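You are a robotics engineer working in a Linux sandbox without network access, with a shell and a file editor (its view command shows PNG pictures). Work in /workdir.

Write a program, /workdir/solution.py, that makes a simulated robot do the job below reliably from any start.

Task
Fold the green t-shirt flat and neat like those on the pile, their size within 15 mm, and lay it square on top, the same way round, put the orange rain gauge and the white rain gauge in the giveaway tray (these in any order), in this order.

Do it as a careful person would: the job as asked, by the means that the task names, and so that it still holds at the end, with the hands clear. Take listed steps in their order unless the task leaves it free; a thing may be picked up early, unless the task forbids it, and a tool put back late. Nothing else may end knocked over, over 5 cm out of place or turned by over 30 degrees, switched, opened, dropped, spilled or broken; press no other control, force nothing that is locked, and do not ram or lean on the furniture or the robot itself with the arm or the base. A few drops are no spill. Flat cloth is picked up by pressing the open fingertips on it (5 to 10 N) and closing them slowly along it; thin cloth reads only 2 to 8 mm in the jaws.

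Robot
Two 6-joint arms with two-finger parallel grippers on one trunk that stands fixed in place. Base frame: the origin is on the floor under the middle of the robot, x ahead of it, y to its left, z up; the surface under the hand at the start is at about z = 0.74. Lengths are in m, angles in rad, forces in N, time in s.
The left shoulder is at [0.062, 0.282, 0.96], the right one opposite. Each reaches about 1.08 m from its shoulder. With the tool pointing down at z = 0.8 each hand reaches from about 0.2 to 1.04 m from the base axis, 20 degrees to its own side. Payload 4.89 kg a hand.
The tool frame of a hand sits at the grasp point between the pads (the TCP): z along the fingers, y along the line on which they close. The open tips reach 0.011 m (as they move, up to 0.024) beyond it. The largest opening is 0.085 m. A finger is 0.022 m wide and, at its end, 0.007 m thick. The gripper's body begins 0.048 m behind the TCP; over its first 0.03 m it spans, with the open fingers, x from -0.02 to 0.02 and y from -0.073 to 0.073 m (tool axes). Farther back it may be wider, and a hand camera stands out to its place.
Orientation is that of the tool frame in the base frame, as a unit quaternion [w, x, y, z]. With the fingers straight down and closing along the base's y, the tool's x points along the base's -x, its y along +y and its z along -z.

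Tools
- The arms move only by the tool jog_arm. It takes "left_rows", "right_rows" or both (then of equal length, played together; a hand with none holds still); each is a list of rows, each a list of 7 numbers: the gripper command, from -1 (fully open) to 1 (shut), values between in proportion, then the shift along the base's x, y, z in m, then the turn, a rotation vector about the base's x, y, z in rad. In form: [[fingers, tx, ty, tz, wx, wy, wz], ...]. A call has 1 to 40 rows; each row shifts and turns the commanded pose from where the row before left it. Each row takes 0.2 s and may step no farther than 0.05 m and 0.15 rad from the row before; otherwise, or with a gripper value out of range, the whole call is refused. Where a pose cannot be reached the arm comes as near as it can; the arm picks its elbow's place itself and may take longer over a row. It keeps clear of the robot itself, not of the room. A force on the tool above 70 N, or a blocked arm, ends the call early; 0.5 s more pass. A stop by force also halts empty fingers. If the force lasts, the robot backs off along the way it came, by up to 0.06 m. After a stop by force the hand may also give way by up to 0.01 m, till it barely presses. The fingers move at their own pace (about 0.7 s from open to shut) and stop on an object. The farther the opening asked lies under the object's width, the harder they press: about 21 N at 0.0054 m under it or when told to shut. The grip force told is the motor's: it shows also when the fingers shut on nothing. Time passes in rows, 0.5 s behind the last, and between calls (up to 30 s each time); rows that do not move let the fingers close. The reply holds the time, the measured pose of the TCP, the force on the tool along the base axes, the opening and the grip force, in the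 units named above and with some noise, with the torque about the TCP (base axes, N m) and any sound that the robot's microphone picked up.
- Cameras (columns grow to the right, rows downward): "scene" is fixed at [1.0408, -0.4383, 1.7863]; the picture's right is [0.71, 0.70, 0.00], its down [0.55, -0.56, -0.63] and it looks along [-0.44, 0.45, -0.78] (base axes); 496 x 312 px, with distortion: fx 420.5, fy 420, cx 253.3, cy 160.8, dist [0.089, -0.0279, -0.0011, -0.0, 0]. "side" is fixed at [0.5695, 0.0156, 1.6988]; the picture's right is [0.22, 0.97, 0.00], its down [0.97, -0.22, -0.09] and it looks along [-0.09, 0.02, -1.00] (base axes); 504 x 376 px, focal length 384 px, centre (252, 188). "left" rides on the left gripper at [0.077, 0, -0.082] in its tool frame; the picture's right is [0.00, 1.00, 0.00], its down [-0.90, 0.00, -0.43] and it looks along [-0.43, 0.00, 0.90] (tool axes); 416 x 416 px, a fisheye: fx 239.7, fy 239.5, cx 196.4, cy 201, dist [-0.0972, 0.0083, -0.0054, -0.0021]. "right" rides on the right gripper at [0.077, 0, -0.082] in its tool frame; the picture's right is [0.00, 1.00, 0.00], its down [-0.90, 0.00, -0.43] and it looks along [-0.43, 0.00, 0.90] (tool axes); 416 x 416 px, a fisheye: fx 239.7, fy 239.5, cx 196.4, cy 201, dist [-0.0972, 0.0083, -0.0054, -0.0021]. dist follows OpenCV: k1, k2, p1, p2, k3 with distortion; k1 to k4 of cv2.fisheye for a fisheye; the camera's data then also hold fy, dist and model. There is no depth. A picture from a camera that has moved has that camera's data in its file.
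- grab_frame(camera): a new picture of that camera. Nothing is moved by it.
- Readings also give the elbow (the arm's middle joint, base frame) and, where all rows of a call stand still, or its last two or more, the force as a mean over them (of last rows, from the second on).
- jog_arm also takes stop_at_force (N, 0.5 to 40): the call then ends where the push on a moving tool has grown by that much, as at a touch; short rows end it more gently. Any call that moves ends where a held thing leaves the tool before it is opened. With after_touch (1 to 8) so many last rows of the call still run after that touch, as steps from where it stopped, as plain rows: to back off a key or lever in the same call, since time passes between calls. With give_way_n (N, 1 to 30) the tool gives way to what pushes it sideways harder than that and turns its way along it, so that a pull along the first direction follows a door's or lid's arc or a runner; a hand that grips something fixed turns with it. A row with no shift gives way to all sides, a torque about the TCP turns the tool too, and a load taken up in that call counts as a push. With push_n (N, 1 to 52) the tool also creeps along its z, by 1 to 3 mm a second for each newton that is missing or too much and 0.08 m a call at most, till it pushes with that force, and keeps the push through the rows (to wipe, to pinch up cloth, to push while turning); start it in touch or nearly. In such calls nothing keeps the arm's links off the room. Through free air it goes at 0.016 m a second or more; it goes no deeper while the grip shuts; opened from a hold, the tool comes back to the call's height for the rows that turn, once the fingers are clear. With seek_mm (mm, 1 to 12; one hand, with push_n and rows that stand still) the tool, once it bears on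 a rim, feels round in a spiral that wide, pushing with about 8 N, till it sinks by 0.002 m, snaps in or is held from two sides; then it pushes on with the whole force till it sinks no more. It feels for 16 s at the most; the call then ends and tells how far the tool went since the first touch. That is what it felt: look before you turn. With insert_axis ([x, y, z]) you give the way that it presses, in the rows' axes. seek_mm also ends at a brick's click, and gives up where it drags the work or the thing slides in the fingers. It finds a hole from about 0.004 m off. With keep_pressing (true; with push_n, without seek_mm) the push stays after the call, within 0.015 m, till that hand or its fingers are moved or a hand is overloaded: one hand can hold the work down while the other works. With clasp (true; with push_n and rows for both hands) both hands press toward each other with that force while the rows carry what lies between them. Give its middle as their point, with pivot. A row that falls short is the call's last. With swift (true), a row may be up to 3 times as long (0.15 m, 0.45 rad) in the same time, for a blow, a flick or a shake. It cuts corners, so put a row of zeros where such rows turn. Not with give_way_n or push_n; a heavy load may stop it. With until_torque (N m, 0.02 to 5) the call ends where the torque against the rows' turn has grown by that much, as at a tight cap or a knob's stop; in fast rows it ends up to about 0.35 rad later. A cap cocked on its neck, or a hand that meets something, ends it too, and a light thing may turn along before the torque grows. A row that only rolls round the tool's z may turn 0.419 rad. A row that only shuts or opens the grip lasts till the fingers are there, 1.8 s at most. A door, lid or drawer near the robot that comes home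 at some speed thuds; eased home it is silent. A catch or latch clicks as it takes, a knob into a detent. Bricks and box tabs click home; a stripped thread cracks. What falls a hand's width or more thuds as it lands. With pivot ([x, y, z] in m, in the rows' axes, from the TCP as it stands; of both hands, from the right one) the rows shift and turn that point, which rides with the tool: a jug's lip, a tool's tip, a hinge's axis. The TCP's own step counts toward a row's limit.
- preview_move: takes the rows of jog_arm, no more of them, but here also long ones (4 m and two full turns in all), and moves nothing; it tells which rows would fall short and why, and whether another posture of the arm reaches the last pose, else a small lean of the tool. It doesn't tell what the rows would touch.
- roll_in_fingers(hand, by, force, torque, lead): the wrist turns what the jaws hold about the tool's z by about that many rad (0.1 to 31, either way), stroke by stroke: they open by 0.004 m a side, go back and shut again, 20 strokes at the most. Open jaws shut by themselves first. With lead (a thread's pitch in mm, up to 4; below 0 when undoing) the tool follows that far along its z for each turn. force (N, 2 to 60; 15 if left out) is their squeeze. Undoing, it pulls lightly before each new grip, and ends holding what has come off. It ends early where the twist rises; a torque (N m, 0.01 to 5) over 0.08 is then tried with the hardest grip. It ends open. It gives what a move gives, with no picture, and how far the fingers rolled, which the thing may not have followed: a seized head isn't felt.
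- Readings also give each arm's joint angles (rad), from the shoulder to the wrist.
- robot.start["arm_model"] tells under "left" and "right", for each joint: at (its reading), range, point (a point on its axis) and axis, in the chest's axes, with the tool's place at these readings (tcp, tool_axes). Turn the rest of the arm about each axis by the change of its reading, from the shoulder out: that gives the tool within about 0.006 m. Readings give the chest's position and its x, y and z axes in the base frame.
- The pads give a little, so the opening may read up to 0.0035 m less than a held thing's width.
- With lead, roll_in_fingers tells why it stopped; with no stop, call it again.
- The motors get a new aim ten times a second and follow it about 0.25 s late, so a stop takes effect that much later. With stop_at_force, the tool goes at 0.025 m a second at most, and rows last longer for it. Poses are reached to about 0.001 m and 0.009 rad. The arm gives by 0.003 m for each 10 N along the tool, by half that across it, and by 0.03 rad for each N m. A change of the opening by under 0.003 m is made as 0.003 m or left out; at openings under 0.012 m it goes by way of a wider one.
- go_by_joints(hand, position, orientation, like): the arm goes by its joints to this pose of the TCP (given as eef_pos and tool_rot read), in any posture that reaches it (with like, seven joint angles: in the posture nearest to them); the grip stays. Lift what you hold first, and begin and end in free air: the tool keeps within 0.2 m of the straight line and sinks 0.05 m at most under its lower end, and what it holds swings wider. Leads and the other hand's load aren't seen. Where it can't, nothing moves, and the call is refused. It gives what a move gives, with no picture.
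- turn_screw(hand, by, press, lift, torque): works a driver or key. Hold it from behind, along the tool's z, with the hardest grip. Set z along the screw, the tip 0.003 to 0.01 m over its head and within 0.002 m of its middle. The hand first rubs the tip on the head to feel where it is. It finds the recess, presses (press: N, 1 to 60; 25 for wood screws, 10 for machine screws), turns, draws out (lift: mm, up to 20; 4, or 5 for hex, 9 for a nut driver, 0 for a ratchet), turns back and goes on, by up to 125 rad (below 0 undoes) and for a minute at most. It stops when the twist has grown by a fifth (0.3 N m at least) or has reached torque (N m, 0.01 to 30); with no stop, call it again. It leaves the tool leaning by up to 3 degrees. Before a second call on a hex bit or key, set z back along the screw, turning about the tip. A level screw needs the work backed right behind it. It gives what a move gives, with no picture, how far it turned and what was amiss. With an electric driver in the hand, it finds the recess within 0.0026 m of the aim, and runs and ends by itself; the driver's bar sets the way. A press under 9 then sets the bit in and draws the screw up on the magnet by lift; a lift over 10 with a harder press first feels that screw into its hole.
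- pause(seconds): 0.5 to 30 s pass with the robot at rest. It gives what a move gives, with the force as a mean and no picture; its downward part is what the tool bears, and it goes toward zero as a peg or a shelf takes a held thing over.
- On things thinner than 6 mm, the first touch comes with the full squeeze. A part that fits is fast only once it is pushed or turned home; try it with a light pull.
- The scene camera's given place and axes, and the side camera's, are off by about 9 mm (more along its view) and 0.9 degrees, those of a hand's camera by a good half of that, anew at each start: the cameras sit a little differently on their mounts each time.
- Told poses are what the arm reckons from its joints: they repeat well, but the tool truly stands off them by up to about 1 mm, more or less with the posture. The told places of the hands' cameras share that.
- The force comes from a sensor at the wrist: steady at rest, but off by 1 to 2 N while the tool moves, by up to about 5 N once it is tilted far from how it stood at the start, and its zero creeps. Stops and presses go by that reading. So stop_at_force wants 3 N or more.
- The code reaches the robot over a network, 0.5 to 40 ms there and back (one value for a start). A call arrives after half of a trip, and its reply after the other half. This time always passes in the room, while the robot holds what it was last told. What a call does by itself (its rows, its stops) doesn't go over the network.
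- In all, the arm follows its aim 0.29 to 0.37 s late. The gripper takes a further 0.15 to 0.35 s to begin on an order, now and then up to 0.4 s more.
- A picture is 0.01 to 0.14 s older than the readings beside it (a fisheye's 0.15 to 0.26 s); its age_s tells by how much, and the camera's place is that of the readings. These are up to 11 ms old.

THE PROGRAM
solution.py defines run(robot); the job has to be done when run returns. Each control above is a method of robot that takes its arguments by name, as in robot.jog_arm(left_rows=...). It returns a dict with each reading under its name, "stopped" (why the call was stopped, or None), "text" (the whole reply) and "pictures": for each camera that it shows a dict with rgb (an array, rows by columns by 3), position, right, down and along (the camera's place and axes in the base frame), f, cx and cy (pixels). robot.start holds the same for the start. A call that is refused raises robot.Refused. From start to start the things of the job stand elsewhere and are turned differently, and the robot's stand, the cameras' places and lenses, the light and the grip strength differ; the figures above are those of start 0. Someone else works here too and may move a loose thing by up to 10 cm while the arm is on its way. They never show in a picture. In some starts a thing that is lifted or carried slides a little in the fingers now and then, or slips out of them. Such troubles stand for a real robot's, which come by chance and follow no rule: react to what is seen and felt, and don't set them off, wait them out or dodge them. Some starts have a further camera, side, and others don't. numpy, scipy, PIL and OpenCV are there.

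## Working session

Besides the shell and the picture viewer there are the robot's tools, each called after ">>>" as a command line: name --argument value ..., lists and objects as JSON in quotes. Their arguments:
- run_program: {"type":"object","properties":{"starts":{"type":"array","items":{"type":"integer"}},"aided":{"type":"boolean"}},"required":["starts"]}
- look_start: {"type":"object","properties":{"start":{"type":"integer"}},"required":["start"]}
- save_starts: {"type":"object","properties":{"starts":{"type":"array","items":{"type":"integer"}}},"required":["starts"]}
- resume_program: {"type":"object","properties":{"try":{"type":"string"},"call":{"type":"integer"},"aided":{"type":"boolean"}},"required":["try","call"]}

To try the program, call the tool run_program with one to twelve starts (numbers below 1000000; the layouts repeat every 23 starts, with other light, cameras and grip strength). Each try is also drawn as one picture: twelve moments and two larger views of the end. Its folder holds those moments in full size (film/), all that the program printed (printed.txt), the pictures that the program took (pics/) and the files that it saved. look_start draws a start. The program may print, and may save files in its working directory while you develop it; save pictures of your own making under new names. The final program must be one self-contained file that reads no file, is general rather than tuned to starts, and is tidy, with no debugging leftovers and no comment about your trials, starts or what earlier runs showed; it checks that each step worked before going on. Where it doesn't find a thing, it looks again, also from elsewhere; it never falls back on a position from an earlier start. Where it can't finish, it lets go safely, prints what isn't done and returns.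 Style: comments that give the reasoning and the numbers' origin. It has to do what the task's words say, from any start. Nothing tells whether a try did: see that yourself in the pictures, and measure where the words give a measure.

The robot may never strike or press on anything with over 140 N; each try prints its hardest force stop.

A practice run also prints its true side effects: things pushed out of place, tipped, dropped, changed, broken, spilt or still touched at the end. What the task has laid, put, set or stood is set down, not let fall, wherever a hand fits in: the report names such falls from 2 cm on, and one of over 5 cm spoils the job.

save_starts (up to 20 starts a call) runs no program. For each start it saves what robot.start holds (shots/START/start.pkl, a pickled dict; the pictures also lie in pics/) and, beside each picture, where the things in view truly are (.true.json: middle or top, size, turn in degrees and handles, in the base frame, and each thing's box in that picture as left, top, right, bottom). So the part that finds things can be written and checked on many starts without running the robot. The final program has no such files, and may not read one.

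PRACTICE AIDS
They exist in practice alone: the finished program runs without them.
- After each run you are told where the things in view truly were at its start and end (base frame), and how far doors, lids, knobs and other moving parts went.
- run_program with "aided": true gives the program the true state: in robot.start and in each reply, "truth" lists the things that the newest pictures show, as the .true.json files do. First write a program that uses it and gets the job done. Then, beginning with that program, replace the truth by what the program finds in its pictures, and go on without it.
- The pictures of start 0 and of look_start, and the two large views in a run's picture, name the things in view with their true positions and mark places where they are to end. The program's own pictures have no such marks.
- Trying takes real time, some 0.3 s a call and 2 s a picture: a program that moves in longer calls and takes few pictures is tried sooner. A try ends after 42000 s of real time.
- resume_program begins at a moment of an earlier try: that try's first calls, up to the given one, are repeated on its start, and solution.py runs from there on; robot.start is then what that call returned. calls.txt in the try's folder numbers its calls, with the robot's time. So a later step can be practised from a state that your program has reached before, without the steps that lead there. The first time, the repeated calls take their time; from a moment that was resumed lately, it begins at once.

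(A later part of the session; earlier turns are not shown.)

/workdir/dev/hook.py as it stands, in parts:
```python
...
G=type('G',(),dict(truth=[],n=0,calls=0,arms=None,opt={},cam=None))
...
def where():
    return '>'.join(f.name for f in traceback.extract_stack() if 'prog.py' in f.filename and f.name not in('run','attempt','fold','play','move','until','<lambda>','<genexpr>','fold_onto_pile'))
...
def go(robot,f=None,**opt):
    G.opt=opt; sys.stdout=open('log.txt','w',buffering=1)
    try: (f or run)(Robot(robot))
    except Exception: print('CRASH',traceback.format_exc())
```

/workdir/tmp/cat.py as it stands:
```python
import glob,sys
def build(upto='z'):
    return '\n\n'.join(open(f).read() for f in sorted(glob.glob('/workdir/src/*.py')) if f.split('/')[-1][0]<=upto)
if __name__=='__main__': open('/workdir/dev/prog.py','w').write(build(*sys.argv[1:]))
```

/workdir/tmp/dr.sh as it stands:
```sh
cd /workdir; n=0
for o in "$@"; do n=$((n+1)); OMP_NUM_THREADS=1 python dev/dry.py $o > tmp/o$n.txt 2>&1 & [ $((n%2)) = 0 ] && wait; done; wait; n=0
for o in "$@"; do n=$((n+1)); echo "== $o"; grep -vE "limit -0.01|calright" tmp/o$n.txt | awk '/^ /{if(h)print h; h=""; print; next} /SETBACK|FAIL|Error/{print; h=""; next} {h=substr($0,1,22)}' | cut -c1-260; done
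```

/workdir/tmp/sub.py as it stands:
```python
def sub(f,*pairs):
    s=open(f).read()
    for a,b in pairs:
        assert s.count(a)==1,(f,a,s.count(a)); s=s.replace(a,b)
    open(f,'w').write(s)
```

```bash
cd /workdir && cat src/d_things.py src/e_pile.py
```

```text
# ---------------------------------------------------------------------------------------------------------
# The table

class Table:
    """The table's near edge and left end, and the part of it on which the shirt is worked."""

    def __init__(self, arms):
        self.arms = arms
        cams = self.overview(0.48, 1.25)
        # The table is brighter than the floor. The robot's own beam makes such an edge too, but nearer.
        xs = np.arange(0.14, 0.8, 0.003)
        jumps = sum(brightness_steps(cam, 1j * np.linspace(-0.5, 0.3, 81), 1, xs) for cam in cams)
        self.near = xs[(jumps == ndimage.maximum_filter1d(jumps, 9)) & (jumps > 0.5 * jumps.max())].max()
        self.cams = self.overview(self.near + 0.33, 1.2)
        ys, line = np.arange(0.3, 1.0, 0.003), self.near + np.linspace(0.03, 0.5, 48)
        jumps_left = sum(np.abs(brightness_steps(cam, line, 1j, ys)) for cam in (cams[0], self.cams[0]))
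        self.left = ys[np.argmax(jumps_left)]
        if min(jumps.max(), jumps_left.max()) < 0.03:
            raise Setback("the table's edges are not to be seen")
        self.far = self.near + 0.55  # boxes stand behind this
        # Things are set aside from this corner on; nearer than 0.29 they would be under the left arm's base.
        self.corner = complex(max(self.near, 0.29), self.left)

    def overview(self, x, z):
        self.arms.travel({h: leaned(h, complex(x, y), z) for h, y in zip(HANDS, (0.25, -0.45))}, STILL)
        return [self.arms.picture(h) for h in HANDS]

    def grid(self, right, left, step):
        return Grid(complex(self.near - 0.05, right), complex(self.far, left), step)

    def lookouts(self, hand, last):
        """Places to look from: where the thing was last seen, then others across that hand's side of the table."""
        ys = self.left - np.array([0.35, 0.6, 0.1]) if hand == "left" else (-0.55, -0.3, -0.8, -0.05)
        return [last] * (last is not None) + [complex(self.near + dx, y) for y in ys for dx in (0.2, 0.38)]

    def rest(self, hand):
        """Where a hand waits, out of the other one's way and view."""
        y = max(self.left - 0.15, 0.42) if hand == "left" else -0.45
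        return pose(complex(np.clip(self.near + 0.2, 0.5, 0.75), y), 1.04)


# ---------------------------------------------------------------------------------------------------------
# The gauges and the tray: the left hand's work

GAUGE_GRIP = TABLE + 0.08
# Places for a foot in the tray, from its middle: two that are clear of the walls and of each other, and the corners.
SLOTS = np.array([0.037, -0.037, 0.046 + 0.03j, 0.046 - 0.03j, -0.046 + 0.03j, -0.046 - 0.03j])


class Giveaways:
    def __init__(self, arms, table, cloth):
        self.arms, self.table, self.cloth = arms, table, cloth
        self.area = table.grid(table.left - 0.8, table.left + 0.03, 0.004)
        self.places = {colour: find_gauge(table.cams[0], colour, self.area.points) for colour in GAUGES}
        self.tray, self.home, self.load = find_tray(table.cams[0], self.area), None, {}

    def locate_gauge(self, colour):
        """Whatever is sighted from afar is confirmed from close by, or from the side if something stands before it."""
        for lookout in self.table.lookouts("left", self.places[colour]):
            place = lookout
            # From a little in front of the gauge its foot shows under the mouth.
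            for offset in (-0.05, -0.05, 0.03 - 0.11j):
                seen = find_gauge(self.arms.view("left", place + offset, 1.0), colour, self.area.points)
                if seen and abs(seen - place) < 0.03:
                    self.places[colour] = seen
                    return seen
                place = seen or place
                if place == lookout:
                    break
        raise Setback(f"the {colour} gauge is not to be seen standing")

    def locate_tray(self):
        for lookout in self.table.lookouts("left", self.tray and self.tray[0]):
            for _ in range(2):
                # Only from right above is the tray's outline that of its rim.
                cam = self.arms.view("left", lookout + 0.06, 1.02)
                tray = find_tray(cam, around(lookout, 0.3, 0.002))
                if tray is None:
                    break
                if abs(tray[0] - lookout) < 0.04:
                    self.tray, self.load = tray, tray_load(cam, *tray)
                    self.places.update({colour: points.mean() for colour, points in self.load.items()})
                    return tray
                lookout = tray[0]
        raise Setback("the tray is not to be seen")

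    def calibrate(self):
        for colour in GAUGES * 2:
            def find(cam, near):
                return find_gauge(cam, colour, around(near, 0.03, 0.003).points)
            if self.arms.calibrate("left", self.locate_gauge(colour), TABLE + FOOT_TOP, find):
                return
        raise Setback("the left camera could not be aligned")

    def others(self, moved):
        return [place for colour, place in self.places.items() if colour != moved and place]

    def obstacles(self, moved):
        """Points on everything but the thing that is moved; a gauge counts wide enough to keep the fingers off it."""
        points = [self.cloth] + [place + 0.035 * np.r_[0, turned(np.arange(0, 6.2, 0.4))] for place in self.others(moved)]
        if moved != "tray":
            points.append(self.area.points[inside(self.area.points, *self.tray, TRAY_SIZE)])
        return cKDTree(vec(np.concatenate(points)))

    def route(self, start, goals, obstacles, clearance):
        """The best way along the table to one of the goals, with one bend: (bend, goal)."""
        bends = self.area.points[::8, ::8].ravel()
        bends = bends[(bends.real > self.table.near + 0.05) & (bends.real < self.table.far - clearance)
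                      & (bends.imag < self.table.left - 0.05) & (np.abs(bends - cx(BASE["left"])) < 0.92)]
        shares, best = np.linspace(0, 1, 25)[:, None], []
        for goal in goals:
            via = np.append(bends, (start + goal) / 2)
            points = np.vstack([start + shares * (via - start), via + shares * (goal - via)])
            crowding = np.maximum(clearance - obstacles.query(vec(points))[0], 0)
            costs = np.abs(via - start) + np.abs(goal - via) + 100 * crowding.max(0) + 10 * crowding.sum(0)
            best.append((costs.min(), via[np.argmin(costs)], goal))
        return min(best, key=lambda route: route[0])[1:]

    def hand_room(self, p, moved):
        """The room between the hand in that pose and the gauges that stay."""
        tubes = [[*xyz(place, GAUGE_GRIP), 0.022] for place in self.others(moved)]
        return gap(limbs("left", p), np.array(tubes)) if tubes else 1.0

    def gauge_grip(self, colour, path, long_way):
        """Yaws at each point of a path, and the lean, with which the hand can carry a gauge along it. The lean is
        about the closing line and stays the same, so the pads lie along the tube and the gauge stays upright.
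        In the tray the fingers close across it, since the other gauge is beside them along it."""
        options = []
        for first in np.arange(-1.6, 1.7, 0.4):
            for last in [first, 0] if long_way is None else [np.angle(long_way), np.angle(-long_way)]:
                yaws = np.linspace(first, last, len(path))
                for lean in (0, 0.15, 0.3, 0.45):
                    poses = [pose(point, GAUGE_GRIP, yaw, lean * turned(yaw)) for point, yaw in zip(path, yaws)]
                    if all(reachable("left", shifted(p, dz=dz)) for p in poses for dz in (0, 0.07)):
                        across = min((abs(place - path[0] - side * 0.04j * turned(first))
                                      for place in self.others(colour) for side in (1, -1)), default=1)
                        options.append((abs(first) + abs(last) + 5 * lean + 100 * max(0.065 - across, 0), poses))
                        break
        if not options:
            raise Setback(f"the {colour} gauge is out of reach")
        return min(options, key=lambda option: option[0])[1]

    def carry_gauge(self, colour, goals, slot=None):
        """Carry a gauge just above the table, where a slip does no harm, to one of the goals; from there it is
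        lifted over the tray's wall if it has a slot to go to."""
        arms, place = self.arms, self.locate_gauge(colour)
        for _ in range(4):
            path = [place, *self.route(place, goals, self.obstacles(colour), 0.036)] + [slot] * (slot is not None)
            poses = self.gauge_grip(colour, path, slot and self.tray[1])
            over = shifted(poses[0], dz=0.07)
            arms.travel({"left": leaned("left", place, 0.96, over[3], cx(over[4:]))}, {"left": over}, STILL, left_grip=0.075)
            # A last look from close by, in case the gauge was moved meanwhile.
            seen = find_gauge(arms.picture("left"), colour, around(place, 0.15, 0.004).points) or self.locate_gauge(colour)
            place, moved = seen, abs(seen - place) > 0.005
            self.places[colour] = place
            if not moved:
                break
        if moved or arms.touches({"left": shifted(poses[0], place - path[0])}):
            raise Setback(f"the fingers did not get round the {colour} gauge")
        arms.move({"left_grip": 0})
        if not 0.03 < arms.width("left") < 0.05:
            raise Setback(f"the fingers missed the {colour} gauge")
        arms.holding.add("left")
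        low = [{"left": shifted(p, dz=0.008)} for p in poses[:3]]
        high = [{"left": shifted(p, dz=TRAY_RIM - TABLE + 0.011)} for p in poses]
        self.places[colour] = None
        arms.move(*low, *(high[2:] if slot else ()), speed=0.2)
        arms.touches({"left": shifted(poses[-1], dz=-0.002)})
        if arms.pose("left")[2] > GAUGE_GRIP + 0.032:
            arms.move(*high[::-1], speed=0.2)
            raise Setback(f"the {colour} gauge came down on the tray's wall")
        self.let_go()
        self.places[colour] = path[-1]

    def let_go(self):
        """Set down what is still held, open, and go up."""
        arms = self.arms
        if "left" in arms.holding and arms.width("left") > 0.03 and arms.pose("left")[2] > GAUGE_GRIP + 0.005:
            arms.touches({"left": shifted(arms.pose("left"), dz=GAUGE_GRIP - 0.002 - arms.pose("left")[2])})
        arms.holding.clear()
        arms.play({"left_grip": min(arms.width("left") + 0.033, MAX_OPENING)})
        arms.play({"left": arms.raised("left", max(0.95 - arms.pose("left")[2], 0))})

    def until(self, done, step, failure):
        """Repeat a step until a look shows that it is done."""
        for tries_left in range(7, -1, -1):
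            try:
                if done():
                    return
                if tries_left:
                    step()
            except Setback as setback:
                print("Once more:", setback)
                self.let_go()
        raise Setback(failure)

    def slide_tray(self, goal, goal_way):
        """Pinch a wall and slide the tray. Its home is where it is first taken from."""
        arms, (middle, way) = self.arms, self.tray
        turn = np.angle((goal_way / way) ** 2) / 2
        path = [middle, *self.route(middle, [goal], self.obstacles("tray"), 0.1)]
        options = []
        for wall in (TRAY_SIZE.real / 2 - 0.002) * np.array([1, -1, 0.81j, -0.81j]):
            for yaw in (np.angle(1j * wall * way), np.angle(-1j * wall * way)):
                poses = [pose(point + wall * way * turned(k * turn), TRAY_RIM - 0.002, yaw + k * turn)
                         for point, k in zip(path, (0, 1, 1))]
                if all(reachable("left", shifted(p, dz=dz)) for p in poses for dz in (0, 0.08)):
                    # Pulled by its leading wall, the tray follows without twisting in the fingers.
                    room = min(self.hand_room(p, "tray") for p in poses)
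                    options.append((0.2 * abs(yaw) - direction(wall * way / (goal - middle)).real
                                    + 100 * max(0.025 - room, 0), poses))
        if not options:
            raise Setback("the tray is out of reach")
        poses = min(options, key=lambda option: option[0])[1]
        arms.travel({"left": leaned("left", cx(poses[0]), 0.95, poses[0][3])}, {"left": shifted(poses[0], dz=0.04)},
                    left_grip=0.035)
        if arms.touches({"left": poses[0]}):
            raise Setback("the fingers did not get round the tray's wall")
        arms.holding.add("left")
        arms.move({"left_grip": 0})
        self.home = self.home or self.tray
        arms.move(*[{"left": shifted(p, dz=0.001)} for p in poses[1:]], {"left": poses[2]}, speed=0.2)
        self.tray = goal, goal_way
        self.let_go()

    def tray_at(self, goal, goal_way):
        middle, way = self.locate_tray()
        return abs(middle - goal) < 0.015 and abs(np.angle((way / goal_way) ** 2)) < 0.3

    def set_aside(self):
        """Gauges and tray go to the table's left end, the tray in the near corner."""
        self.calibrate()
        self.locate_tray()
        spots = self.table.corner - 0.045j + np.array([0.23, 0.305, 0.38])
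        for colour in sorted(GAUGES, key=lambda colour: -self.locate_gauge(colour).imag):
            def free():
                return [s for s in spots if self.obstacles(colour).query(vec(s))[0] > 0.03][:1]
            self.until(lambda: np.abs(self.locate_gauge(colour) - spots).min() < 0.02,
                       lambda: self.carry_gauge(colour, free()), f"the {colour} gauge could not be set aside")
        goal = self.table.corner + 0.085 - 0.065j, 1j ** round(np.angle(self.tray[1]) / (np.pi / 2))
        self.until(lambda: self.tray_at(*goal), lambda: self.slide_tray(*goal), "the tray could not be set aside")
        self.cloth = self.cloth[:0]

    def restore_tray(self):
        if self.home:
            for colour in GAUGES:
                with suppress(Setback):
                    self.locate_gauge(colour)
            self.until(lambda: self.tray_at(*self.home), lambda: self.slide_tray(*self.home),
                       "the tray is not back in its place")

    def put_in_tray(self, colour):
        """Into a free slot; of two, into the one that the other gauge will not have to pass."""
        middle, way = self.tray

        def worth(slot):
            room = min((np.abs(points - middle - way * slot).min() for points in self.load.values()), default=1)
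            return min(room, 0.03), not slot.imag, sum(abs(middle + way * slot - place) for place in self.others(colour))
        slot = max(SLOTS, key=worth)
        # Before the tray's wall, with 14 mm to spare for the foot.
        gates = middle + way * np.array([slot.real + 0.103j, slot.real - 0.103j, 0.118 * np.sign(slot.real)])
        self.carry_gauge(colour, gates[gates.real > self.table.near + 0.03], middle + way * slot)

    def fill_tray(self):
        """Each look into the tray tells what is still missing; after a setback the other gauge has its turn."""
        turns = cycle(GAUGES)

        def full():
            self.locate_tray()
            return len(self.load) == len(GAUGES)
        self.until(full, lambda: self.put_in_tray(next(colour for colour in turns if colour not in self.load)),
                   "not both gauges are in the tray")
# ---------------------------------------------------------------------------------------------------------
# The pile: the right hand's work

PILE_SIZE, PILE_TOP = 0.244 + 0.215j, TABLE + 0.062
# The drop on the pile's top shirt: its place and way in the pile's own axes, and its height.
PILE_MARK = -0.027 + 0.005j, turned(0.023), PILE_TOP - 0.007
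ASKEW = 0.1  # the shirts' sides slant, so a pushed pile settles turned by this much against the fingers' line


def push_pose(point, way):
    """Both open fingertips against the pile's lowest shirt, so that the others ride on it; None if out of reach.
    The fingers lean, which keeps the hand off the upper shirts. Far out they also cant and move along the side."""
    yaw = outward("right", point) + wrap(np.angle(way) + ASKEW - outward("right", point))
    out = 1j * np.sign(((point - cx(BASE["right"])) / way).imag)
    for need in np.linspace(0, 1, 11):
        lean = 0.5 - 0.2 * min(2 * need, 1) + 0.09 * need ** 2 * out
        height = 0.003 + 0.011 * lean.real + 0.046 * abs(lean.imag)
        p = advanced(pose(point - 0.025 * need ** 2 * out * way, TABLE + height, yaw, lean * turned(yaw)), -OPEN_TIPS)
        if reachable("right", p, 0.2):
            return p
    return None


class Pile:
    def __init__(self, arms, table):
        self.arms, self.table, self.mark, self.home = arms, table, PILE_MARK, None
        # How far each side stands out beyond the pile's size; every push tells it better.
        self.slack = dict.fromkeys((1, -1, 1j, -1j), 0.005)
        self.search(table.cams[1])

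        def find(cam, near):
            return (find_drop(cam, near, self.mark[2]) or [None])[0]
        if not any(arms.calibrate("right", self.locate(), self.mark[2], find) for _ in range(3)):
            raise Setback("the right camera could not be aligned")
        self.locate()

    def search(self, cam):
        """The pile is the green rectangle of its size round a drop."""
        grid = self.table.grid(-1.1, 0.1, 0.002)
        for lookout in self.table.lookouts("right", None):
            view = colours(cam, grid.points, self.mark[2])
            cloth = ndimage.binary_fill_holes(green(view))
            for drop in sorted(drops(grid, view), key=lambda drop: drop[0].imag):
                self.place_by(drop)
                if cloth[inside(grid.points, self.middle, self.way, 0.9 * PILE_SIZE)].mean() > 0.85:
                    return
            cam = self.arms.view("right", lookout, 1.2)
        raise Setback("the pile is not to be seen")

    def place_by(self, drop):
        self.way = drop[1] / self.mark[1]
        self.middle = drop[0] - self.way * self.mark[0]

    def picture(self):
        return self.arms.view("right", self.middle + 0.04, 1.06)

    def locate(self):
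        """Find the pile from right above; returns the place of its drop."""
        for _ in range(3):
            cam, guess = self.picture(), self.middle + self.way * self.mark[0]
            drop = find_drop(cam, guess, self.mark[2])
            if drop is None:
                self.search(cam)
                continue
            self.place_by(drop)
            if abs(drop[0] - guess) < 0.04:
                return drop[0]
        raise Setback("the pile is not to be seen")

    def hides(self, cam, points):
        """Which points of the table lie behind the pile in a picture."""
        eye, height = cx(cam["position"]), cam["position"][2] - TABLE
        return np.any([inside(points + (eye - points) * rise / height, self.middle, self.way, PILE_SIZE + 0.04 + 0.04j)
                       for rise in (0, 0.03, 0.06)], 0)

    def slide(self, goal, goal_way):
        """Two open fingers, pressed on top, draw and turn the pile; it keeps its shape."""
        arms = self.arms
        turn = goal_way / self.way
        press = pose(self.middle - 0.03, PILE_TOP + 0.004)
        arms.travel({"right": leaned("right", cx(press), 0.92)}, {"right": shifted(press, dz=0.015)},
                    {"right": press, "speed": 0.04}, right_grip=MAX_OPENING)
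        arms.play({"right": pose(goal - 0.03 * turn, press[2], np.angle(turn))}, speed=0.1, push_n=14)
        arms.move({"right": arms.raised("right", 0.1)})
        self.middle, self.way = goal, goal_way
        self.locate()

    def plan_push(self, middle, way, face):
        """A push toward home in one of the pile's own four directions: the poses from above down to the pile,
        along the arc, and back up, and where the pile then lies. None if that way is no use or out of reach."""
        home, home_way = self.home
        if abs(home - middle) > 0.2:
            # A long push aims short, and far out also too near: only from those sides can it be corrected.
            home -= home_way * (0.04 * face + 0.08 * (home.real - 0.6))
        error, twist = (home - middle) / way / face, np.angle(home_way / way)
        length = abs(error) if abs(np.angle(error)) < 0.6 else min(error.real, (error / turned(twist)).real)
        if length < 0.01:
            return None
        # Two fingers 0.09 apart steer the pile round no tighter bend than 0.4 m, and 0.2 rad sideways.
        turn = np.clip(twist, -length / 0.4, length / 0.4)
        drift = np.clip(np.angle(error) - turn / 2, -0.2, 0.2)
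        count = int(np.ceil(length / 0.03))
        normals = way * face * turned(turn * np.arange(count + 1) / count)
        path = middle + np.r_[0, np.cumsum(normals[1:] + normals[:-1]) / 2 * turned(drift) * length / count]
        contacts = path - normals * ((PILE_SIZE.imag if face.imag else PILE_SIZE.real) / 2 + self.slack[face])
        poses = [push_pose(contacts[0] - 0.028 * normals[0], normals[0]), *map(push_pose, contacts, normals),
                 push_pose(contacts[-1] - 0.028 * normals[-1], normals[-1])]
        if any(p is None for p in poses):
            return None
        over = [leaned("right", cx(p), 0.93, p[3], cx(p[4:])) for p in (poses[0], poses[-1])]
        steps = [{"right": p} for p in (over[0], *poses, over[1])]
        return (face, steps, path[-1], normals[-1] / face) if in_reach(*steps) else None

    def next_push(self, middle, way):
        error = (self.home[0] - middle) / way
        faces = sorted(self.slack, key=lambda face: -(error / face).real) if abs(error) > 0.016 else []
        return next(filter(None, (self.plan_push(middle, way, face) for face in faces)), None)

    def can_return(self, middle, way):
        for _ in range(4):
            middle, way = (self.next_push(middle, way) or (middle, way))[-2:]
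        return abs(self.home[0] - middle) < 0.02 and abs(np.angle(self.home[1] / way)) < 0.2

    def push_home(self):
        """With the shirt on top the pile is pushed from the side, low down, by two open fingers."""
        if self.home is None:
            return
        self.locate()
        for _ in range(7):
            push = self.next_push(self.middle, self.way)
            if push is None:
                break
            face, steps, goal, _ = push
            self.arms.travel(*steps[:2])
            self.arms.play({**steps[2], "speed": 0.08}, *steps[3:-2], speed=0.15)
            self.arms.play(*steps[-2:])
            self.middle, self.way = push[-2:]
            self.locate()
            self.slack[face] = np.clip(self.slack[face] + ((self.middle - goal) / self.way / face).real, -0.015, 0.02)
        if abs(self.home[0] - self.middle) > 0.04 or abs(np.angle(self.home[1] / self.way)) > 0.45:
            raise Setback("the pile is not back in its place")
```

```bash
cd /workdir && cat src/f_shirt.py
```

```text
# ---------------------------------------------------------------------------------------------------------
# The shirt

FOLD = -0.234  # the fold across the middle comes out 5 mm below the pinches, at half the shirt's length


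def laying_steps(hold, half, pile, pile_way):
    """The carry to the pile and the Z that is laid on it. Hung from its left fold line, the halved shirt is drawn
    across the pile to the right, which lays down the right sleeve and side; going back lays the body over them,
    and the left sleeve and side trail beneath the hands. Moves are taut, so the hands' path sets both edges."""
    fold, way, length = half
    # A little stretch keeps the held line from sagging.
    span = hold.line + 0.008 * direction(hold.line)
    line, left = span * pile_way / way, 1j * pile_way
    middle = pile + pile_way * (((hold.middle - fold) / way).real - length / 2)

    def over(across, height, tilt=0.0, lean=0.0):
        # While the cloth hangs free its folded end is held lower, or that edge would curl up.
        return hold.at(middle + across * left - tilt * height * pile_way, line * np.cos(tilt) * turned(tilt),
                       PILE_TOP + height, abs(line) * np.sin(tilt), -lean * left)
    lifted = hold.middle - 0.2j * way, span, PILE_TOP + 0.39
    carry = [hold.at(hold.middle - 0.03j * way, span, TABLE + 0.08), hold.at(*lifted, 0.03),
             *hold.swung(lifted, (middle + 0.2 * left - 0.05 * pile_way, line, lifted[2]), 0.04), over(0.2, 0.32, 0.2)]
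    lay = [over(0.08, 0.26, 0.2), over(0, 0.2, 0.1), over(-0.06, 0.17), over(-0.207, 0.185), over(-0.1, 0.15),
           over(0.046, 0.05, lean=0.55), over(0.096, 0.022, lean=0.55)]
    return carry, lay


class Shirt:
    def __init__(self, arms, table, pile):
        self.arms, self.table, self.pile = arms, table, pile
        # The middle of the work: within both arms' reach, between the pile and the things set aside.
        self.spot = complex(min(table.near + 0.25, 0.84), np.clip(0, pile.middle.imag + 0.47, table.left - 0.48))
        self.grid = Grid(complex(table.near - 0.08, self.spot.imag - 0.6), complex(table.near + 0.68, self.spot.imag + 0.48),
                         0.0015)
        self.seen = None

    # Looking

    def shape(self, cam):
        view = colours(cam, self.grid.points, TABLE + 0.004)
        found = blobs(cloth_mask(view) & ~self.pile.hides(cam, self.grid.points), 0.01 / self.grid.step ** 2)
        if not found:
            raise Setback("the shirt is not to be seen")
        return Shape(self.grid, view, found[0])

    def look(self, point=None):
        """The shirt in the right hand's picture; if it is not well inside that, it is looked at from over it."""
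        places = self.table.lookouts("right", self.spot if point is None else point)
        for _ in range(len(places)):
            point = places.pop(0)
            cam = self.arms.view("right", point, 1.13, left=self.table.rest("left"))
            try:
                self.seen = self.shape(cam)
            except Setback:
                continue
            if abs(self.seen.middle + 0.02 - point) < 0.07:
                return self.seen
            places.insert(0, self.seen.middle + 0.02)
        raise Setback("the shirt is not to be seen")

    # Holding

    def pinch(self, poses, opening=0.045):
        """Press the tips on the cloth (the arm's give makes that about 8 N) and close them along it."""
        if poses is None:
            raise Setback("there is no way to reach the cloth there")
        for deeper in (0, 0.002):
            def above(dz):
                return {h: shifted(p, dz=dz - deeper) for h, p in poses.items()}
            self.arms.travel(above(0.08), above(0.018), {**above(0), "time": 0.4}, {h + "_grip": 0 for h in poses},
                             **{h + "_grip": opening for h in poses})
            if all(self.arms.width(h) > PLY for h in poses):
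                self.arms.holding.update(poses)
                return poses
            self.release(poses)
        raise Setback("the fingers found no cloth")

    def tip_pinch(self, hand, tip, inward, surface=TABLE, turn=0.0):
        return plan_pinch({hand: (tip + 0.017 * inward, 1j * inward)}, surface, turn,
                          standing=self.arms.pose(HANDS[hand == "left"]))

    def release(self, hands=HANDS, opening=0.038):
        """Open, and draw the fingers back along themselves, which leaves the pinched fold where it lies."""
        self.arms.holding.difference_update(hands)
        drawn = {h: advanced(self.arms.pose(h), -0.035) for h in hands}
        back, up = ({h: leaned(h, cx(p), p[2] + dz, p[3], cx(p[4:])) for h, p in drawn.items()} for dz in (0, 0.05))
        self.arms.move({h + "_grip": opening for h in hands}, {**back, "speed": 0.175}, {**up, "speed": 0.4}, swift=True)

    def put_down(self):
        """After a setback the free hands stand aside, and cloth that is still held is trailed down on the table.
        Its lowest point, which is a free corner, then lies to the left."""
        arms = self.arms
        holders = [h for h in HANDS if h in arms.holding and arms.width(h) > PLY][-1:]
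        arms.holding.clear()
        free = [h for h in HANDS if h not in holders]
        arms.play({h + "_grip": 0.05 for h in free})
        for hand in free + holders:
            p = arms.pose(hand)
            arms.play({hand: shifted(p, 0.03 * direction(self.spot - cx(p)), 0.07)})
        # One arm may be in the other's way, so the first has a second turn.
        for hand in free[1:] + free:
            arms.play({hand: self.table.rest(hand)}, speed=0.5, swift=True)
        for hand in holders:
            end = complex(self.spot.real - 0.04, max(self.spot.imag - 0.15, self.pile.middle.imag + 0.2))
            start = complex(end.real, min(end.imag + 0.3, self.table.left - 0.25))
            arms.play({hand: nearly_over(hand, start, 1.3)}, STILL, {hand: leaned(hand, end, TABLE + 0.04)},
                      speed=0.3, swift=True)
            self.release([hand])

    def hang(self, hold, middle, line, z, way, tilt=0.0, first=0.1):
        """Lift the cloth to hang there, or as little farther that way as the arms need to reach; returns where."""
        middle = hold.nearest(way, middle, line, z, tilt)
        raised = (hold.middle + 0.2 * (middle - hold.middle), hold.line * turned(0.1 * turn_between(hold.line, line)),
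                  TABLE + first)
        self.arms.move(hold.at(*raised), *hold.swung(raised, (middle, line, z), tilt), {"time": 0.2}, speed=0.3, swift=True)
        return middle

    def drag_down(self, hold, start, goal, line, depth, tilt=0.0, turn=0.0, lean=0.0):
        """Lower hanging cloth at 45 degrees or flatter, so that it lies down taut behind the hands. Fingers that
        lean back lay the pinched fold down flat."""
        way, last = direction(goal - start), line * turned(turn)
        goal = hold.nearest(-way, goal, last, TABLE + 0.012, lean=-lean * way)
        self.arms.move(hold.at(start, line, TABLE + min(depth, abs(goal - start) + abs(last - line) / 2 - 0.02), tilt),
                       hold.at(goal - 0.07 * way, last, TABLE + 0.052, lean=-lean * way),
                       {**hold.at(goal, last, TABLE + 0.012, lean=-lean * way), "speed": 0.12})

    # Spreading

    def free_tip(self, shirt, attempt):
        """The tip to hang the shirt from. The sleeve to the left of the print is best: the shirt then lands face up."""
        mark = shirt.lettering()
        sleeves = shirt.sleeve_tip([1 if shirt.shows_print else -1]), shirt.sleeve_tip()
        outer = shirt.line[shirt.line.imag > shirt.middle.imag] - shirt.middle
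        tips = ([shirt.tip(1j * mark[1])] if mark else []) + [sleeve[1:] for sleeve in sleeves if sleeve[0] < 0.007]
        tips += [shirt.tip(direction(outer[np.argmax(np.abs(outer))])), shirt.tip(1), shirt.tip(-1j), shirt.tip(-1)]
        tips = [tip for tip in tips if tip[0].real > self.table.near + 0.01 and any(self.tip_pinch(h, *tip) for h in HANDS)]
        if not tips:
            raise Setback("no part of the shirt is within reach")
        return tips[attempt % len(tips)]

    def lay_by_diagonal(self, tip, inward):
        """Hung from one corner, the shirt's lowest point is the opposite one. Laid down by these two, it shows a third.
        The left hand keeps its corner. Returns the shirt as it then lies."""
        arms, spot = self.arms, self.spot
        if self.tip_pinch("right", tip, inward) is None:
            arms.travel({"right": self.table.rest("right")})
            self.pinch(self.tip_pinch("left", tip, inward))
            self.put_down()
            tip, inward = self.look().tip(-1j)
        self.pinch(self.tip_pinch("right", tip, inward))

        def right(y, z):
            return {"right": nearly_over("right", spot - 0.02 + 1j * y, z)}
        # The diagonal is 0.55 long: the shirt hangs clear, and is then trailed down with its tail toward the left hand.
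        arms.move({"right": arms.raised("right", 0.08)}, {**right(0.1, 1.36), "speed": 0.4}, {"time": 0.6},
                  right(0, 1.25), right(-0.26, 1.165),
                  {**right(-0.4, 0.98), "left": leaned("left", spot + 0.03 + 0.08j, TABLE, beyond=0.36)},
                  STILL, speed=0.3, swift=True)
        tip, inward = self.shape(arms.picture("left")).tip(1j)
        if tip.imag < spot.imag - 0.14:
            raise Setback("the shirt hung short, so it was not held by a corner")
        self.pinch(self.tip_pinch("left", tip, inward))
        hold = Hold({h: pose(cx(arms.pose(h)), TABLE) for h in HANDS})
        start = self.hang(hold, spot - 0.15 - 0.05j, 0.42j, 1.117, -1)
        arms.move(STILL, hold.at(start, 0.42j, 1.057), {**hold.at(start + 0.33, 0.42j, TABLE + 0.027), "speed": 0.25})
        self.release(["right"])
        # The left hand leans out of the view.
        p = arms.pose("left")
        arms.move({"left": leaned("left", cx(p), p[2], 0, -0.4j)}, swift=True)
        return self.shape(arms.view("right", spot - 0.05 - 0.1j, 1.17))

    def shake_out(self, tip, inward):
        """Held by a sleeve and the hem's corner on the same side, the shirt falls open. It is laid by one diagonal
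        after another till that sleeve lies free beside the left hand with the print up."""
        arms, spot = self.arms, self.spot
        for _ in range(4):
            shirt = self.lay_by_diagonal(tip, inward)
            misfit, tip, inward = shirt.sleeve_tip()
            if misfit < 0.012 and shirt.shows_print and tip.imag > spot.imag - 0.05:
                break
            if misfit > 0.008:
                tip, inward = shirt.tip(-1)
            self.release(["left"])
            arms.travel({"left": self.table.rest("left")})
        else:
            raise Setback("no free sleeve shows beside the hem")
        hem = arms.pose("left")
        sleeve = self.pinch(self.tip_pinch("right", tip, inward, turn=turn_between(cx(hem) - tip, 1j)))
        hold = Hold({"left": hem, **sleeve}, corners=True)
        span, z, tilt = 0.335, TABLE + 0.507, 0.04
        start = self.hang(hold, spot + 0.33 - 0.01j, 0.28j, z, -1, tilt)
        if arms.touches(hold.at(start, 1j * span, z, tilt)):
            span = abs(cx(arms.pose("left") - arms.pose("right"))) - 0.025
        # The line from the sleeve's tip to the hem's corner slants by 0.28 against the side seam.
        goal = complex(max(start.real - 0.55, self.table.near - 0.01), spot.imag + 0.04)
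        self.drag_down(hold, start, goal, 1j * span, 0.497, tilt, -0.28)
        self.release()

    def hem_pinch(self, shirt):
        """Poses at both corners of an open shirt's straight hem, or None. Which hand takes which corner decides
        the face that comes up. The open shirt covers 0.17 square metres, a doubled one under 0.125."""
        misfit, origin, way = shirt.match(HEM_PIECE)
        left, right = (shirt.tip(way * (1j * side - 1), origin + way * mirrored(HEM_CORNER, side))[0]
                       + way * (0.022 - 0.02j * side) for side in ((1, -1) if shirt.shows_print else (-1, 1)))
        if misfit > 0.0105 or shirt.area < 0.125 or min(left.real, right.real) < self.table.near + 0.01:
            return None
        return plan_pinch({"left": (left, way), "right": (right, way)}, turn=turn_between(left - right, 1j))

    def lay_by_hem(self, poses):
        """Hung from its hem the shirt sheds every fold. It is drawn toward the robot, on a far table till the hem
        hangs over the edge."""
        hold = Hold(self.pinch(poses), corners=True)
        line = 1j * min(abs(hold.line) + 0.005, 0.32)
        start = self.hang(hold, self.spot + 0.32, line, TABLE + 0.5, -1)
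        self.drag_down(hold, start, start - min(0.52, start.real - self.table.near + 0.09), line, 0.455)
        self.release()

    # Folding

    def middle_pinch(self, shirt):
        """Poses for the fold across the middle; None unless the shirt lies face up at its full width there.
        Each pinch is measured from the lettering and, where that shows, from the armpit on its side."""
        mark = shirt.lettering()
        if mark is None:
            return None
        middle, way = mark
        targets = {}
        for hand in HANDS:
            out = SIDE[hand] * 1j * way
            armpit = shirt.notch(middle + HALF_CHEST * out)
            off = 0 if armpit is None else ((armpit - middle) / way).real
            point = middle + way * (FOLD - LETTERING + off / 2)
            half = shirt.reach(point, out)
            if abs(off) > 0.02 or abs(half - HALF_CHEST + 0.004) > 0.022 or shirt.reach(point, -way) < 0.1:
                return None
            targets[hand] = point + out * (half - 0.02), way
        # On a far table the pinches move inward to stay on the table and within reach.
        for inset in (0, 0.015, 0.03):
            moved = {h: (point - SIDE[h] * 1j * way * inset, way) for h, (point, _) in targets.items()}
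            poses = plan_pinch(moved, turn=turn_between(1j * way, 1))
            if poses and min(point.real for point, _ in moved.values()) > self.table.near + 0.012:
                return poses
        return None

    def fold_half(self, poses):
        """Pinched at both ends of a line and lifted, cloth hangs folded along it, and the fold is straight
        because it is taut. Drawn toward the hem's side, the lower half ends underneath; a slide of 0.12 beyond
        the hanging length pulls it flat."""
        hold = Hold(self.pinch(poses, 0.04))
        span, near = abs(hold.line), self.table.near
        # On a far table the fold lies farther left, for the left arm's reach and to leave room for the pile;
        # on a near one the right hand has to stay clear of the left shoulder.
        x = np.clip(near + 0.24, 0.51, 0.82)
        fold = complex(x, min(self.spot.imag + 0.12 + 1.5 * max(near - 0.43, 0), 0.31 * x, self.table.left - 0.26))
        start = self.hang(hold, fold - 0.35j, span, TABLE + 0.28, 1j, first=0.2)
        self.drag_down(hold, start, fold, span, 0.23, lean=0.5)
        self.release(opening=0.03)

    def halved(self, shirt):
        """Middle of the fold, way to the collar and length of a shirt that is well folded in half, else None."""
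        mark = shirt.lettering()
        if mark is None:
            return None
        fold, out, bow = shirt.edge(mark[0], -mark[1], 0.11)
        # The collar's points make the length, or the hem where it shows beyond the sloping shoulders.
        length = max(shirt.reach(fold + 1j * out * across, -out) for across in (-0.1, -0.058, 0.058, 0.1))
        if abs(fold - mark[0]) > 0.06 or bow > 0.01 or abs(np.angle(-out / mark[1])) > 0.07:
            return None
        return (fold, -out, length) if abs(length - PILE_SIZE.real) < 0.013 else None

    def halve(self):
        """Look, do the step that fits what is seen, and look again, till the shirt lies folded in half."""
        since_shake, stuck, before = [], 0, None
        for _ in range(14):
            shirt = self.look(None if before else self.seen.middle + 0.02)
            if self.halved(shirt):
                return
            # A step that has left the shirt as it was is not tried in the same way again.
            same = before is not None and abs(shirt.middle - before.middle) < 0.01 and abs(shirt.area - before.area) < 0.002
            stuck, before = (stuck + 1) * same, shirt
            try:
                middle = since_shake.count("half") < 2 and self.middle_pinch(shirt)
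                hem = not middle and since_shake.count("hem") < 2 and self.hem_pinch(shirt)
                if middle:
                    since_shake.append("half")
                    self.fold_half(middle)
                elif hem:
                    since_shake.append("hem")
                    self.lay_by_hem(hem)
                else:
                    since_shake.clear()
                    self.shake_out(*self.free_tip(shirt, stuck))
            except Setback as setback:
                print("Once more:", setback)
                self.put_down()
        raise Setback("the shirt would not fold in half")

    def side_pinch(self, half):
        """Poses on the left fold line of the halved shirt, near the fold and on the shoulder."""
        fold, way, length = half
        # That line is half the pile's width from the middle; the loose shoulder gives 6 mm more into the pinch.
        points = [fold + way * (along + 0.5j * PILE_SIZE.imag) for along in (0.014 + 0.002j, length - 0.045 + 0.008j)]
        poses = plan_pinch({h: (point, 1j * way) for h, point in zip(HANDS, points)}, TABLE + 2 * PLY,
                           np.angle(1 / way), -0.35j)
        if poses is None:
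            raise Setback("the halved shirt is out of reach")
        return poses

    def can_lay(self, poses, half, middle, way, clearance):
        steps = sum(laying_steps(Hold(poses), half, middle, way), [])
        return in_reach(*steps) and least_gap(steps, 2) > clearance

    def fetch_pile(self, poses, half):
        """Slide the pile to where both hands reach all over it: not far, and best along an arc by which it can be
        pushed back."""
        home, home_way = self.pile.home = self.pile.home or (self.pile.middle, self.pile.way)
        goals = []
        for x in np.arange(max(self.table.near + 0.14, 0.46), self.table.near + 0.42, 0.02):
            for y in np.arange(home.imag, self.seen.line.imag.min() - 0.145, 0.02):
                chord = complex(x, y) - home
                arc = 2 * np.angle(chord / (1j * home_way))
                for way in turned(np.arange(-0.4, 0.15, 0.1)):
                    turn = np.angle(way / home_way)
                    # The left hand has to get to the right of the pile's near end.
                    stretch = abs(complex(x, y) - way * (0.11 + 0.2j) - cx(BASE["left"]))
                    if stretch < 1.08 and abs(turn) < min(abs(chord) / 0.45 + 0.1, 0.8):
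                        goals.append((abs(chord) + 0.5 * abs(chord.real) + 0.3 * abs(chord) * abs(turn - arc)
                                      + 0.1 * abs(turn) + 3 * max(stretch - 1.02, 0), complex(x, y), way))
        for _, goal, way in sorted(goals, key=lambda goal: goal[0]):
            # The pile stays about a centimetre behind the fingers.
            if self.pile.can_return(goal, way) and all(self.can_lay(poses, half, goal - short, way, CLEARANCE)
                                                       for short in (0.02j, 0)):
                self.pile.slide(goal, way)
                return
        raise Setback("there is no place at which both hands reach the pile")

    def lay_on_pile(self):
        self.pile.locate()
        for _ in range(4):
            half = self.halved(self.seen)
            if half is None:
                raise Setback("the halved shirt was disturbed")
            poses = self.side_pinch(half)
            if self.can_lay(poses, half, self.pile.middle, self.pile.way, CLEARANCE - 0.005):
                break
            self.fetch_pile(poses, half)
            self.look(self.seen.middle + 0.02)
        else:
            raise Setback("the pile does not come within reach")
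        carry, lay = laying_steps(Hold(self.pinch(poses, 0.04)), half, self.pile.middle, self.pile.way)
        self.arms.move(*carry, STILL, speed=0.3, swift=True)
        self.arms.move(*lay[:-1], {**lay[-1], "speed": 0.09}, speed=0.2)
        self.release(opening=0.03)

    def flaw(self):
        """What is amiss with the shirt on the pile, or None; the pile is from now on known by the shirt's drop."""
        pile, z = self.pile, PILE_TOP + 0.02
        self.arms.travel({"left": self.table.rest("left")})
        grid = around(pile.middle, 0.24, 0.001)
        view = colours(pile.picture(), grid.points, z)
        stack = Shape(grid, view, blobs(cloth_mask(view), 1)[0])
        drop = min(drops(grid, view), key=lambda drop: abs(drop[0] - pile.middle), default=None)
        if drop is None:
            return "its print is covered"
        pile.mark = (drop[0] - pile.middle) / pile.way, drop[1] / pile.way, z
        mark = stack.lettering()
        if mark is None:
            return "it is creased"
        if abs(np.angle(mark[1] / pile.way)) > 0.12 or abs(pile.mark[0] + 0.026) > 0.02:
            return "it does not lie square"
        if not inside(stack.line, pile.middle, pile.way, PILE_SIZE + 0.03 + 0.03j).all():
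            return "it sticks out"
        return None

    def take_off_pile(self):
        """Whatever of the shirt is on the pile goes back on the table."""
        pile = self.pile
        try:
            try:
                poses = self.tip_pinch("right", *self.shape(pile.picture()).tip(1j))
            except Setback:
                poses = None
            self.pinch(poses or self.tip_pinch("right", pile.middle + 0.03j * pile.way, pile.way, PILE_TOP + 3 * PLY))
        except Setback as setback:
            print("Once more:", setback)
        self.put_down()
        pile.mark = PILE_MARK

    def fold_onto_pile(self):
        """Returns what is still amiss after the last attempt, or None."""
        for attempts_left in (2, 1, 0):
            self.halve()
            try:
                self.lay_on_pile()
                flaw = self.flaw()
            except Setback as setback:
                flaw = str(setback)
                self.put_down()
            if flaw is None or not attempts_left and self.pile.mark is not PILE_MARK:
                return flaw
            print("Once more:", flaw)
            self.take_off_pile()
            self.pile.push_home()
        raise Setback("the shirt is not folded on the pile")
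```

```bash
cd /workdir && python - <<'E'
import sys; sys.path.insert(0,'tmp')
from sub import sub
sub('dev/hook.py',("""        return r
    def grab_frame(s,camera):""","""        if G.opt.get('snap') and where().endswith('lay_on_pile') and k.get('swift'):
            for cam in ('scene','side'):
                try: cv2.imwrite('hang%03d_%s.png'%(G.calls,cam),s.grab_frame(cam)['pictures'][cam]['rgb'][:,:,::-1])
                except s.Refused: pass
        return r
    def grab_frame(s,camera):"""))
E
python tmp/cat.py && cat > solution.py <<'E'
import sys; sys.path.insert(0,'/workdir/dev')
import hook
def run(robot): hook.go(robot,clock=750,retry=1,snap=1)
E
bash tmp/dr.sh "" 2>&1 | tail -8
```

```text
== 
10 | 0.2 | OK | t=205 
       gap 0.022 halve:1397>fold_half:1368>release:1198
20 | 0.6 | OK | t=212 
       gap 0.021 halve:1397>fold_half:1368>release:1198
```

>>> run_program --starts '[88,71,68,74,53,50]' --aided true

```text
start 88: the program ran to its end; ended at 294 s after 207 calls; force stops 0; side effects: none; picture: runs/025_start88/film.png
truly, at the start (base frame, m): green t-shirt middle [0.951, -0.34, 0.766], its own corners (two of the hem, then the upper outer ends) [[0.909, -0.382, 0.746], [0.916, -0.329, 0.742], [0.973, -0.367, 0.741], [0.894, -0.205, 0.747]], the middle of its top edge [0.974, -0.289, 0.742], 20% lying open; orange rain gauge middle [0.792, 0.138, 0.788], turned -138.0 degrees; giveaway tray top [0.813, -0.059, 0.744], turned 168.0 degrees; white rain gauge middle [0.901, 0.107, 0.788], turned -134.0 degrees; giveaway tray middle [0.813, -0.059, 0.76], turned 168.0 degrees
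truly, at the end (base frame, m): green t-shirt middle [0.907, -0.704, 0.812], its own corners (two of the hem, then the upper outer ends) [[1.006, -0.571, 0.796], [0.987, -0.688, 0.804], [0.909, -0.671, 0.803], [0.94, -0.714, 0.814]], the middle of its top edge [1.02, -0.662, 0.809], 31% lying open; orange rain gauge middle [0.776, -0.049, 0.792], turned -151.0 degrees; giveaway tray top [0.813, -0.058, 0.744], turned 168.0 degrees; white rain gauge middle [0.849, -0.064, 0.792], turned -146.0 degrees; folded green t-shirt middle [0.919, -0.702, 0.792], turned -71.0 degrees; folded green t-shirt middle [0.925, -0.705, 0.771], turned -69.0 degrees; folded green t-shirt middle [0.919, -0.7, 0.75], turned -72.0 degrees

start 71: the program ran to its end; ended at 807 s after 401 calls; force stops 1, the hardest at 70 N; side effects: show pile was pushed out of place; picture: runs/025_start71/film.png
truly, at the start (base frame, m): green t-shirt middle [0.826, -0.377, 0.766], its own corners (two of the hem, then the upper outer ends) [[0.784, -0.419, 0.746], [0.791, -0.365, 0.742], [0.848, -0.404, 0.741], [0.771, -0.242, 0.747]], the middle of its top edge [0.849, -0.326, 0.742], 20% lying open; orange rain gauge middle [0.942, 0.064, 0.788], turned -45.0 degrees; giveaway tray top [0.768, 0.021, 0.744], turned -89.0 degrees; white rain gauge middle [0.899, -0.088, 0.788], turned -13.0 degrees; giveaway tray middle [0.768, 0.021, 0.76], turned -89.0 degrees
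truly, at the end (base frame, m): green t-shirt middle [0.847, -0.685, 0.812], its own corners (two of the hem, then the upper outer ends) [[0.985, -0.703, 0.804], [0.896, -0.717, 0.804], [0.872, -0.661, 0.803], [0.877, -0.72, 0.814]], the middle of its top edge [0.971, -0.736, 0.816], 28% lying open; orange rain gauge middle [0.783, 0.404, 0.788], turned -46.0 degrees; giveaway tray top [0.633, 0.384, 0.744], turned -90.0 degrees; white rain gauge middle [0.855, 0.405, 0.788], turned 20.0 degrees; folded green t-shirt middle [0.857, -0.724, 0.792], turned -116.0 degrees; folded green t-shirt middle [0.841, -0.774, 0.761], turned -117.0 degrees; folded green t-shirt middle [0.855, -0.709, 0.75], turned -117.0 degrees; giveaway tray middle [0.633, 0.384, 0.76], turned -90.0 degrees

start 68: the program ran to its end; ended at 761 s after 415 calls; force stops 0; side effects: show pile was pushed out of place; picture: runs/025_start68/film.png
truly, at the start (base frame, m): green t-shirt middle [0.833, -0.377, 0.766], its own corners (two of the hem, then the upper outer ends) [[0.775, -0.389, 0.746], [0.809, -0.348, 0.742], [0.837, -0.412, 0.741], [0.859, -0.233, 0.747]], the middle of its top edge [0.88, -0.347, 0.742], 21% lying open; orange rain gauge middle [0.892, -0.004, 0.788], turned -154.0 degrees; giveaway tray top [0.729, -0.016, 0.744], turned 48.0 degrees; white rain gauge middle [0.789, 0.174, 0.788], turned 153.0 degrees; giveaway tray middle [0.729, -0.016, 0.76], turned 48.0 degrees
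truly, at the end (base frame, m): green t-shirt middle [0.783, -0.715, 0.802], its own corners (two of the hem, then the upper outer ends) [[0.928, -0.691, 0.776], [0.855, -0.757, 0.804], [0.793, -0.692, 0.803], [0.799, -0.725, 0.81]], the middle of its top edge [0.901, -0.739, 0.809], 28% lying open; orange rain gauge middle [0.853, 0.405, 0.788], turned -132.0 degrees; giveaway tray top [0.729, -0.014, 0.744], turned 48.0 degrees; white rain gauge middle [0.777, 0.406, 0.788], turned 152.0 degrees; folded green t-shirt middle [0.797, -0.757, 0.792], turned -107.0 degrees; folded green t-shirt middle [0.791, -0.762, 0.75], turned -105.0 degrees

start 74: the program ran to its end; ended at 297 s after 208 calls; force stops 0; side effects: show pile was pushed out of place; picture: runs/025_start74/film.png
truly, at the start (base frame, m): green t-shirt middle [0.924, -0.192, 0.766], its own corners (two of the hem, then the upper outer ends) [[0.865, -0.201, 0.746], [0.901, -0.162, 0.742], [0.925, -0.227, 0.741], [0.957, -0.05, 0.747]], the middle of its top edge [0.972, -0.164, 0.742], 20% lying open; orange rain gauge middle [0.752, 0.37, 0.788], turned -165.0 degrees; giveaway tray top [0.766, 0.077, 0.744], turned -77.0 degrees; white rain gauge middle [0.922, 0.323, 0.788], turned -155.0 degrees; giveaway tray middle [0.766, 0.077, 0.76], turned -77.0 degrees
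truly, at the end (base frame, m): green t-shirt middle [0.89, -0.571, 0.814], its own corners (two of the hem, then the upper outer ends) [[1.011, -0.533, 0.804], [0.906, -0.613, 0.812], [0.931, -0.557, 0.803], [0.932, -0.595, 0.81]], the middle of its top edge [1.028, -0.567, 0.807], 32% lying open; orange rain gauge middle [0.831, 0.504, 0.788], turned -165.0 degrees; giveaway tray top [0.766, 0.077, 0.744], turned -77.0 degrees; white rain gauge middle [0.907, 0.504, 0.788], turned -154.0 degrees; folded green t-shirt middle [0.906, -0.575, 0.792], turned -92.0 degrees; folded green t-shirt middle [0.888, -0.585, 0.75], turned -96.0 degrees; folded green t-shirt middle [0.908, -0.645, 0.762], turned -96.0 degrees; giveaway tray middle [0.766, 0.077, 0.76], turned -77.0 degrees

start 53: the program ran to its end; ended at 294 s after 192 calls; force stops 0; side effects: none; picture: runs/025_start53/film.png
truly, at the start (base frame, m): green t-shirt middle [0.602, -0.242, 0.766], its own corners (two of the hem, then the upper outer ends) [[0.559, -0.283, 0.746], [0.567, -0.23, 0.742], [0.623, -0.27, 0.741], [0.55, -0.106, 0.747]], the middle of its top edge [0.626, -0.192, 0.742], 20% lying open; orange rain gauge middle [0.621, 0.075, 0.788], turned 48.0 degrees; giveaway tray top [0.47, 0.036, 0.744], turned -98.0 degrees; white rain gauge middle [0.797, 0.162, 0.788], turned 124.0 degrees; giveaway tray middle [0.47, 0.036, 0.76], turned -98.0 degrees
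truly, at the end (base frame, m): green t-shirt middle [0.569, -0.571, 0.812], its own corners (two of the hem, then the upper outer ends) [[0.723, -0.54, 0.802], [0.648, -0.593, 0.803], [0.587, -0.535, 0.803], [0.588, -0.611, 0.813]], the middle of its top edge [0.682, -0.615, 0.81], 30% lying open; orange rain gauge middle [0.466, 0.001, 0.792], turned 130.0 degrees; giveaway tray top [0.47, 0.037, 0.744], turned -98.0 degrees; white rain gauge middle [0.477, 0.074, 0.792], turned -155.0 degrees; folded green t-shirt middle [0.584, -0.579, 0.792], turned -110.0 degrees; folded green t-shirt middle [0.589, -0.579, 0.771], turned -109.0 degrees; folded green t-shirt middle [0.583, -0.58, 0.75], turned -110.0 degrees

start 50: the program ran to its end; ended at 837 s after 418 calls; force stops 0; side effects: none; picture: runs/025_start50/film.png
truly, at the start (base frame, m): green t-shirt middle [0.611, -0.26, 0.766], its own corners (two of the hem, then the upper outer ends) [[0.565, -0.298, 0.746], [0.576, -0.246, 0.742], [0.63, -0.29, 0.741], [0.567, -0.121, 0.747]], the middle of its top edge [0.638, -0.212, 0.742], 20% lying open; orange rain gauge middle [0.793, 0.041, 0.788], turned -130.0 degrees; giveaway tray top [0.519, 0.157, 0.744], turned -72.0 degrees; white rain gauge middle [0.776, 0.196, 0.788], turned -39.0 degrees; giveaway tray middle [0.519, 0.157, 0.76], turned -72.0 degrees; folded green t-shirt middle [0.692, -0.654, 0.792], turned -109.0 degrees; folded green t-shirt middle [0.698, -0.654, 0.771], turned -108.0 degrees
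truly, at the end (base frame, m): green t-shirt middle [0.753, -0.04, 0.746], its own corners (two of the hem, then the upper outer ends) [[0.535, 0.133, 0.742], [0.551, -0.21, 0.741], [0.83, -0.267, 0.745], [0.833, 0.198, 0.768]], the middle of its top edge [0.744, -0.039, 0.747], 69% lying open; orange rain gauge middle [0.718, 0.461, 0.788], turned -131.0 degrees; giveaway tray top [0.497, 0.438, 0.744], turned -90.0 degrees; white rain gauge middle [0.644, 0.46, 0.788], turned -39.0 degrees; giveaway tray middle [0.497, 0.438, 0.76], turned -90.0 degrees; folded green t-shirt middle [0.692, -0.655, 0.792], turned -105.0 degrees; folded green t-shirt middle [0.704, -0.675, 0.771], turned -105.0 degrees; folded green t-shirt middle [0.703, -0.677, 0.75], turned -104.0 degrees
```

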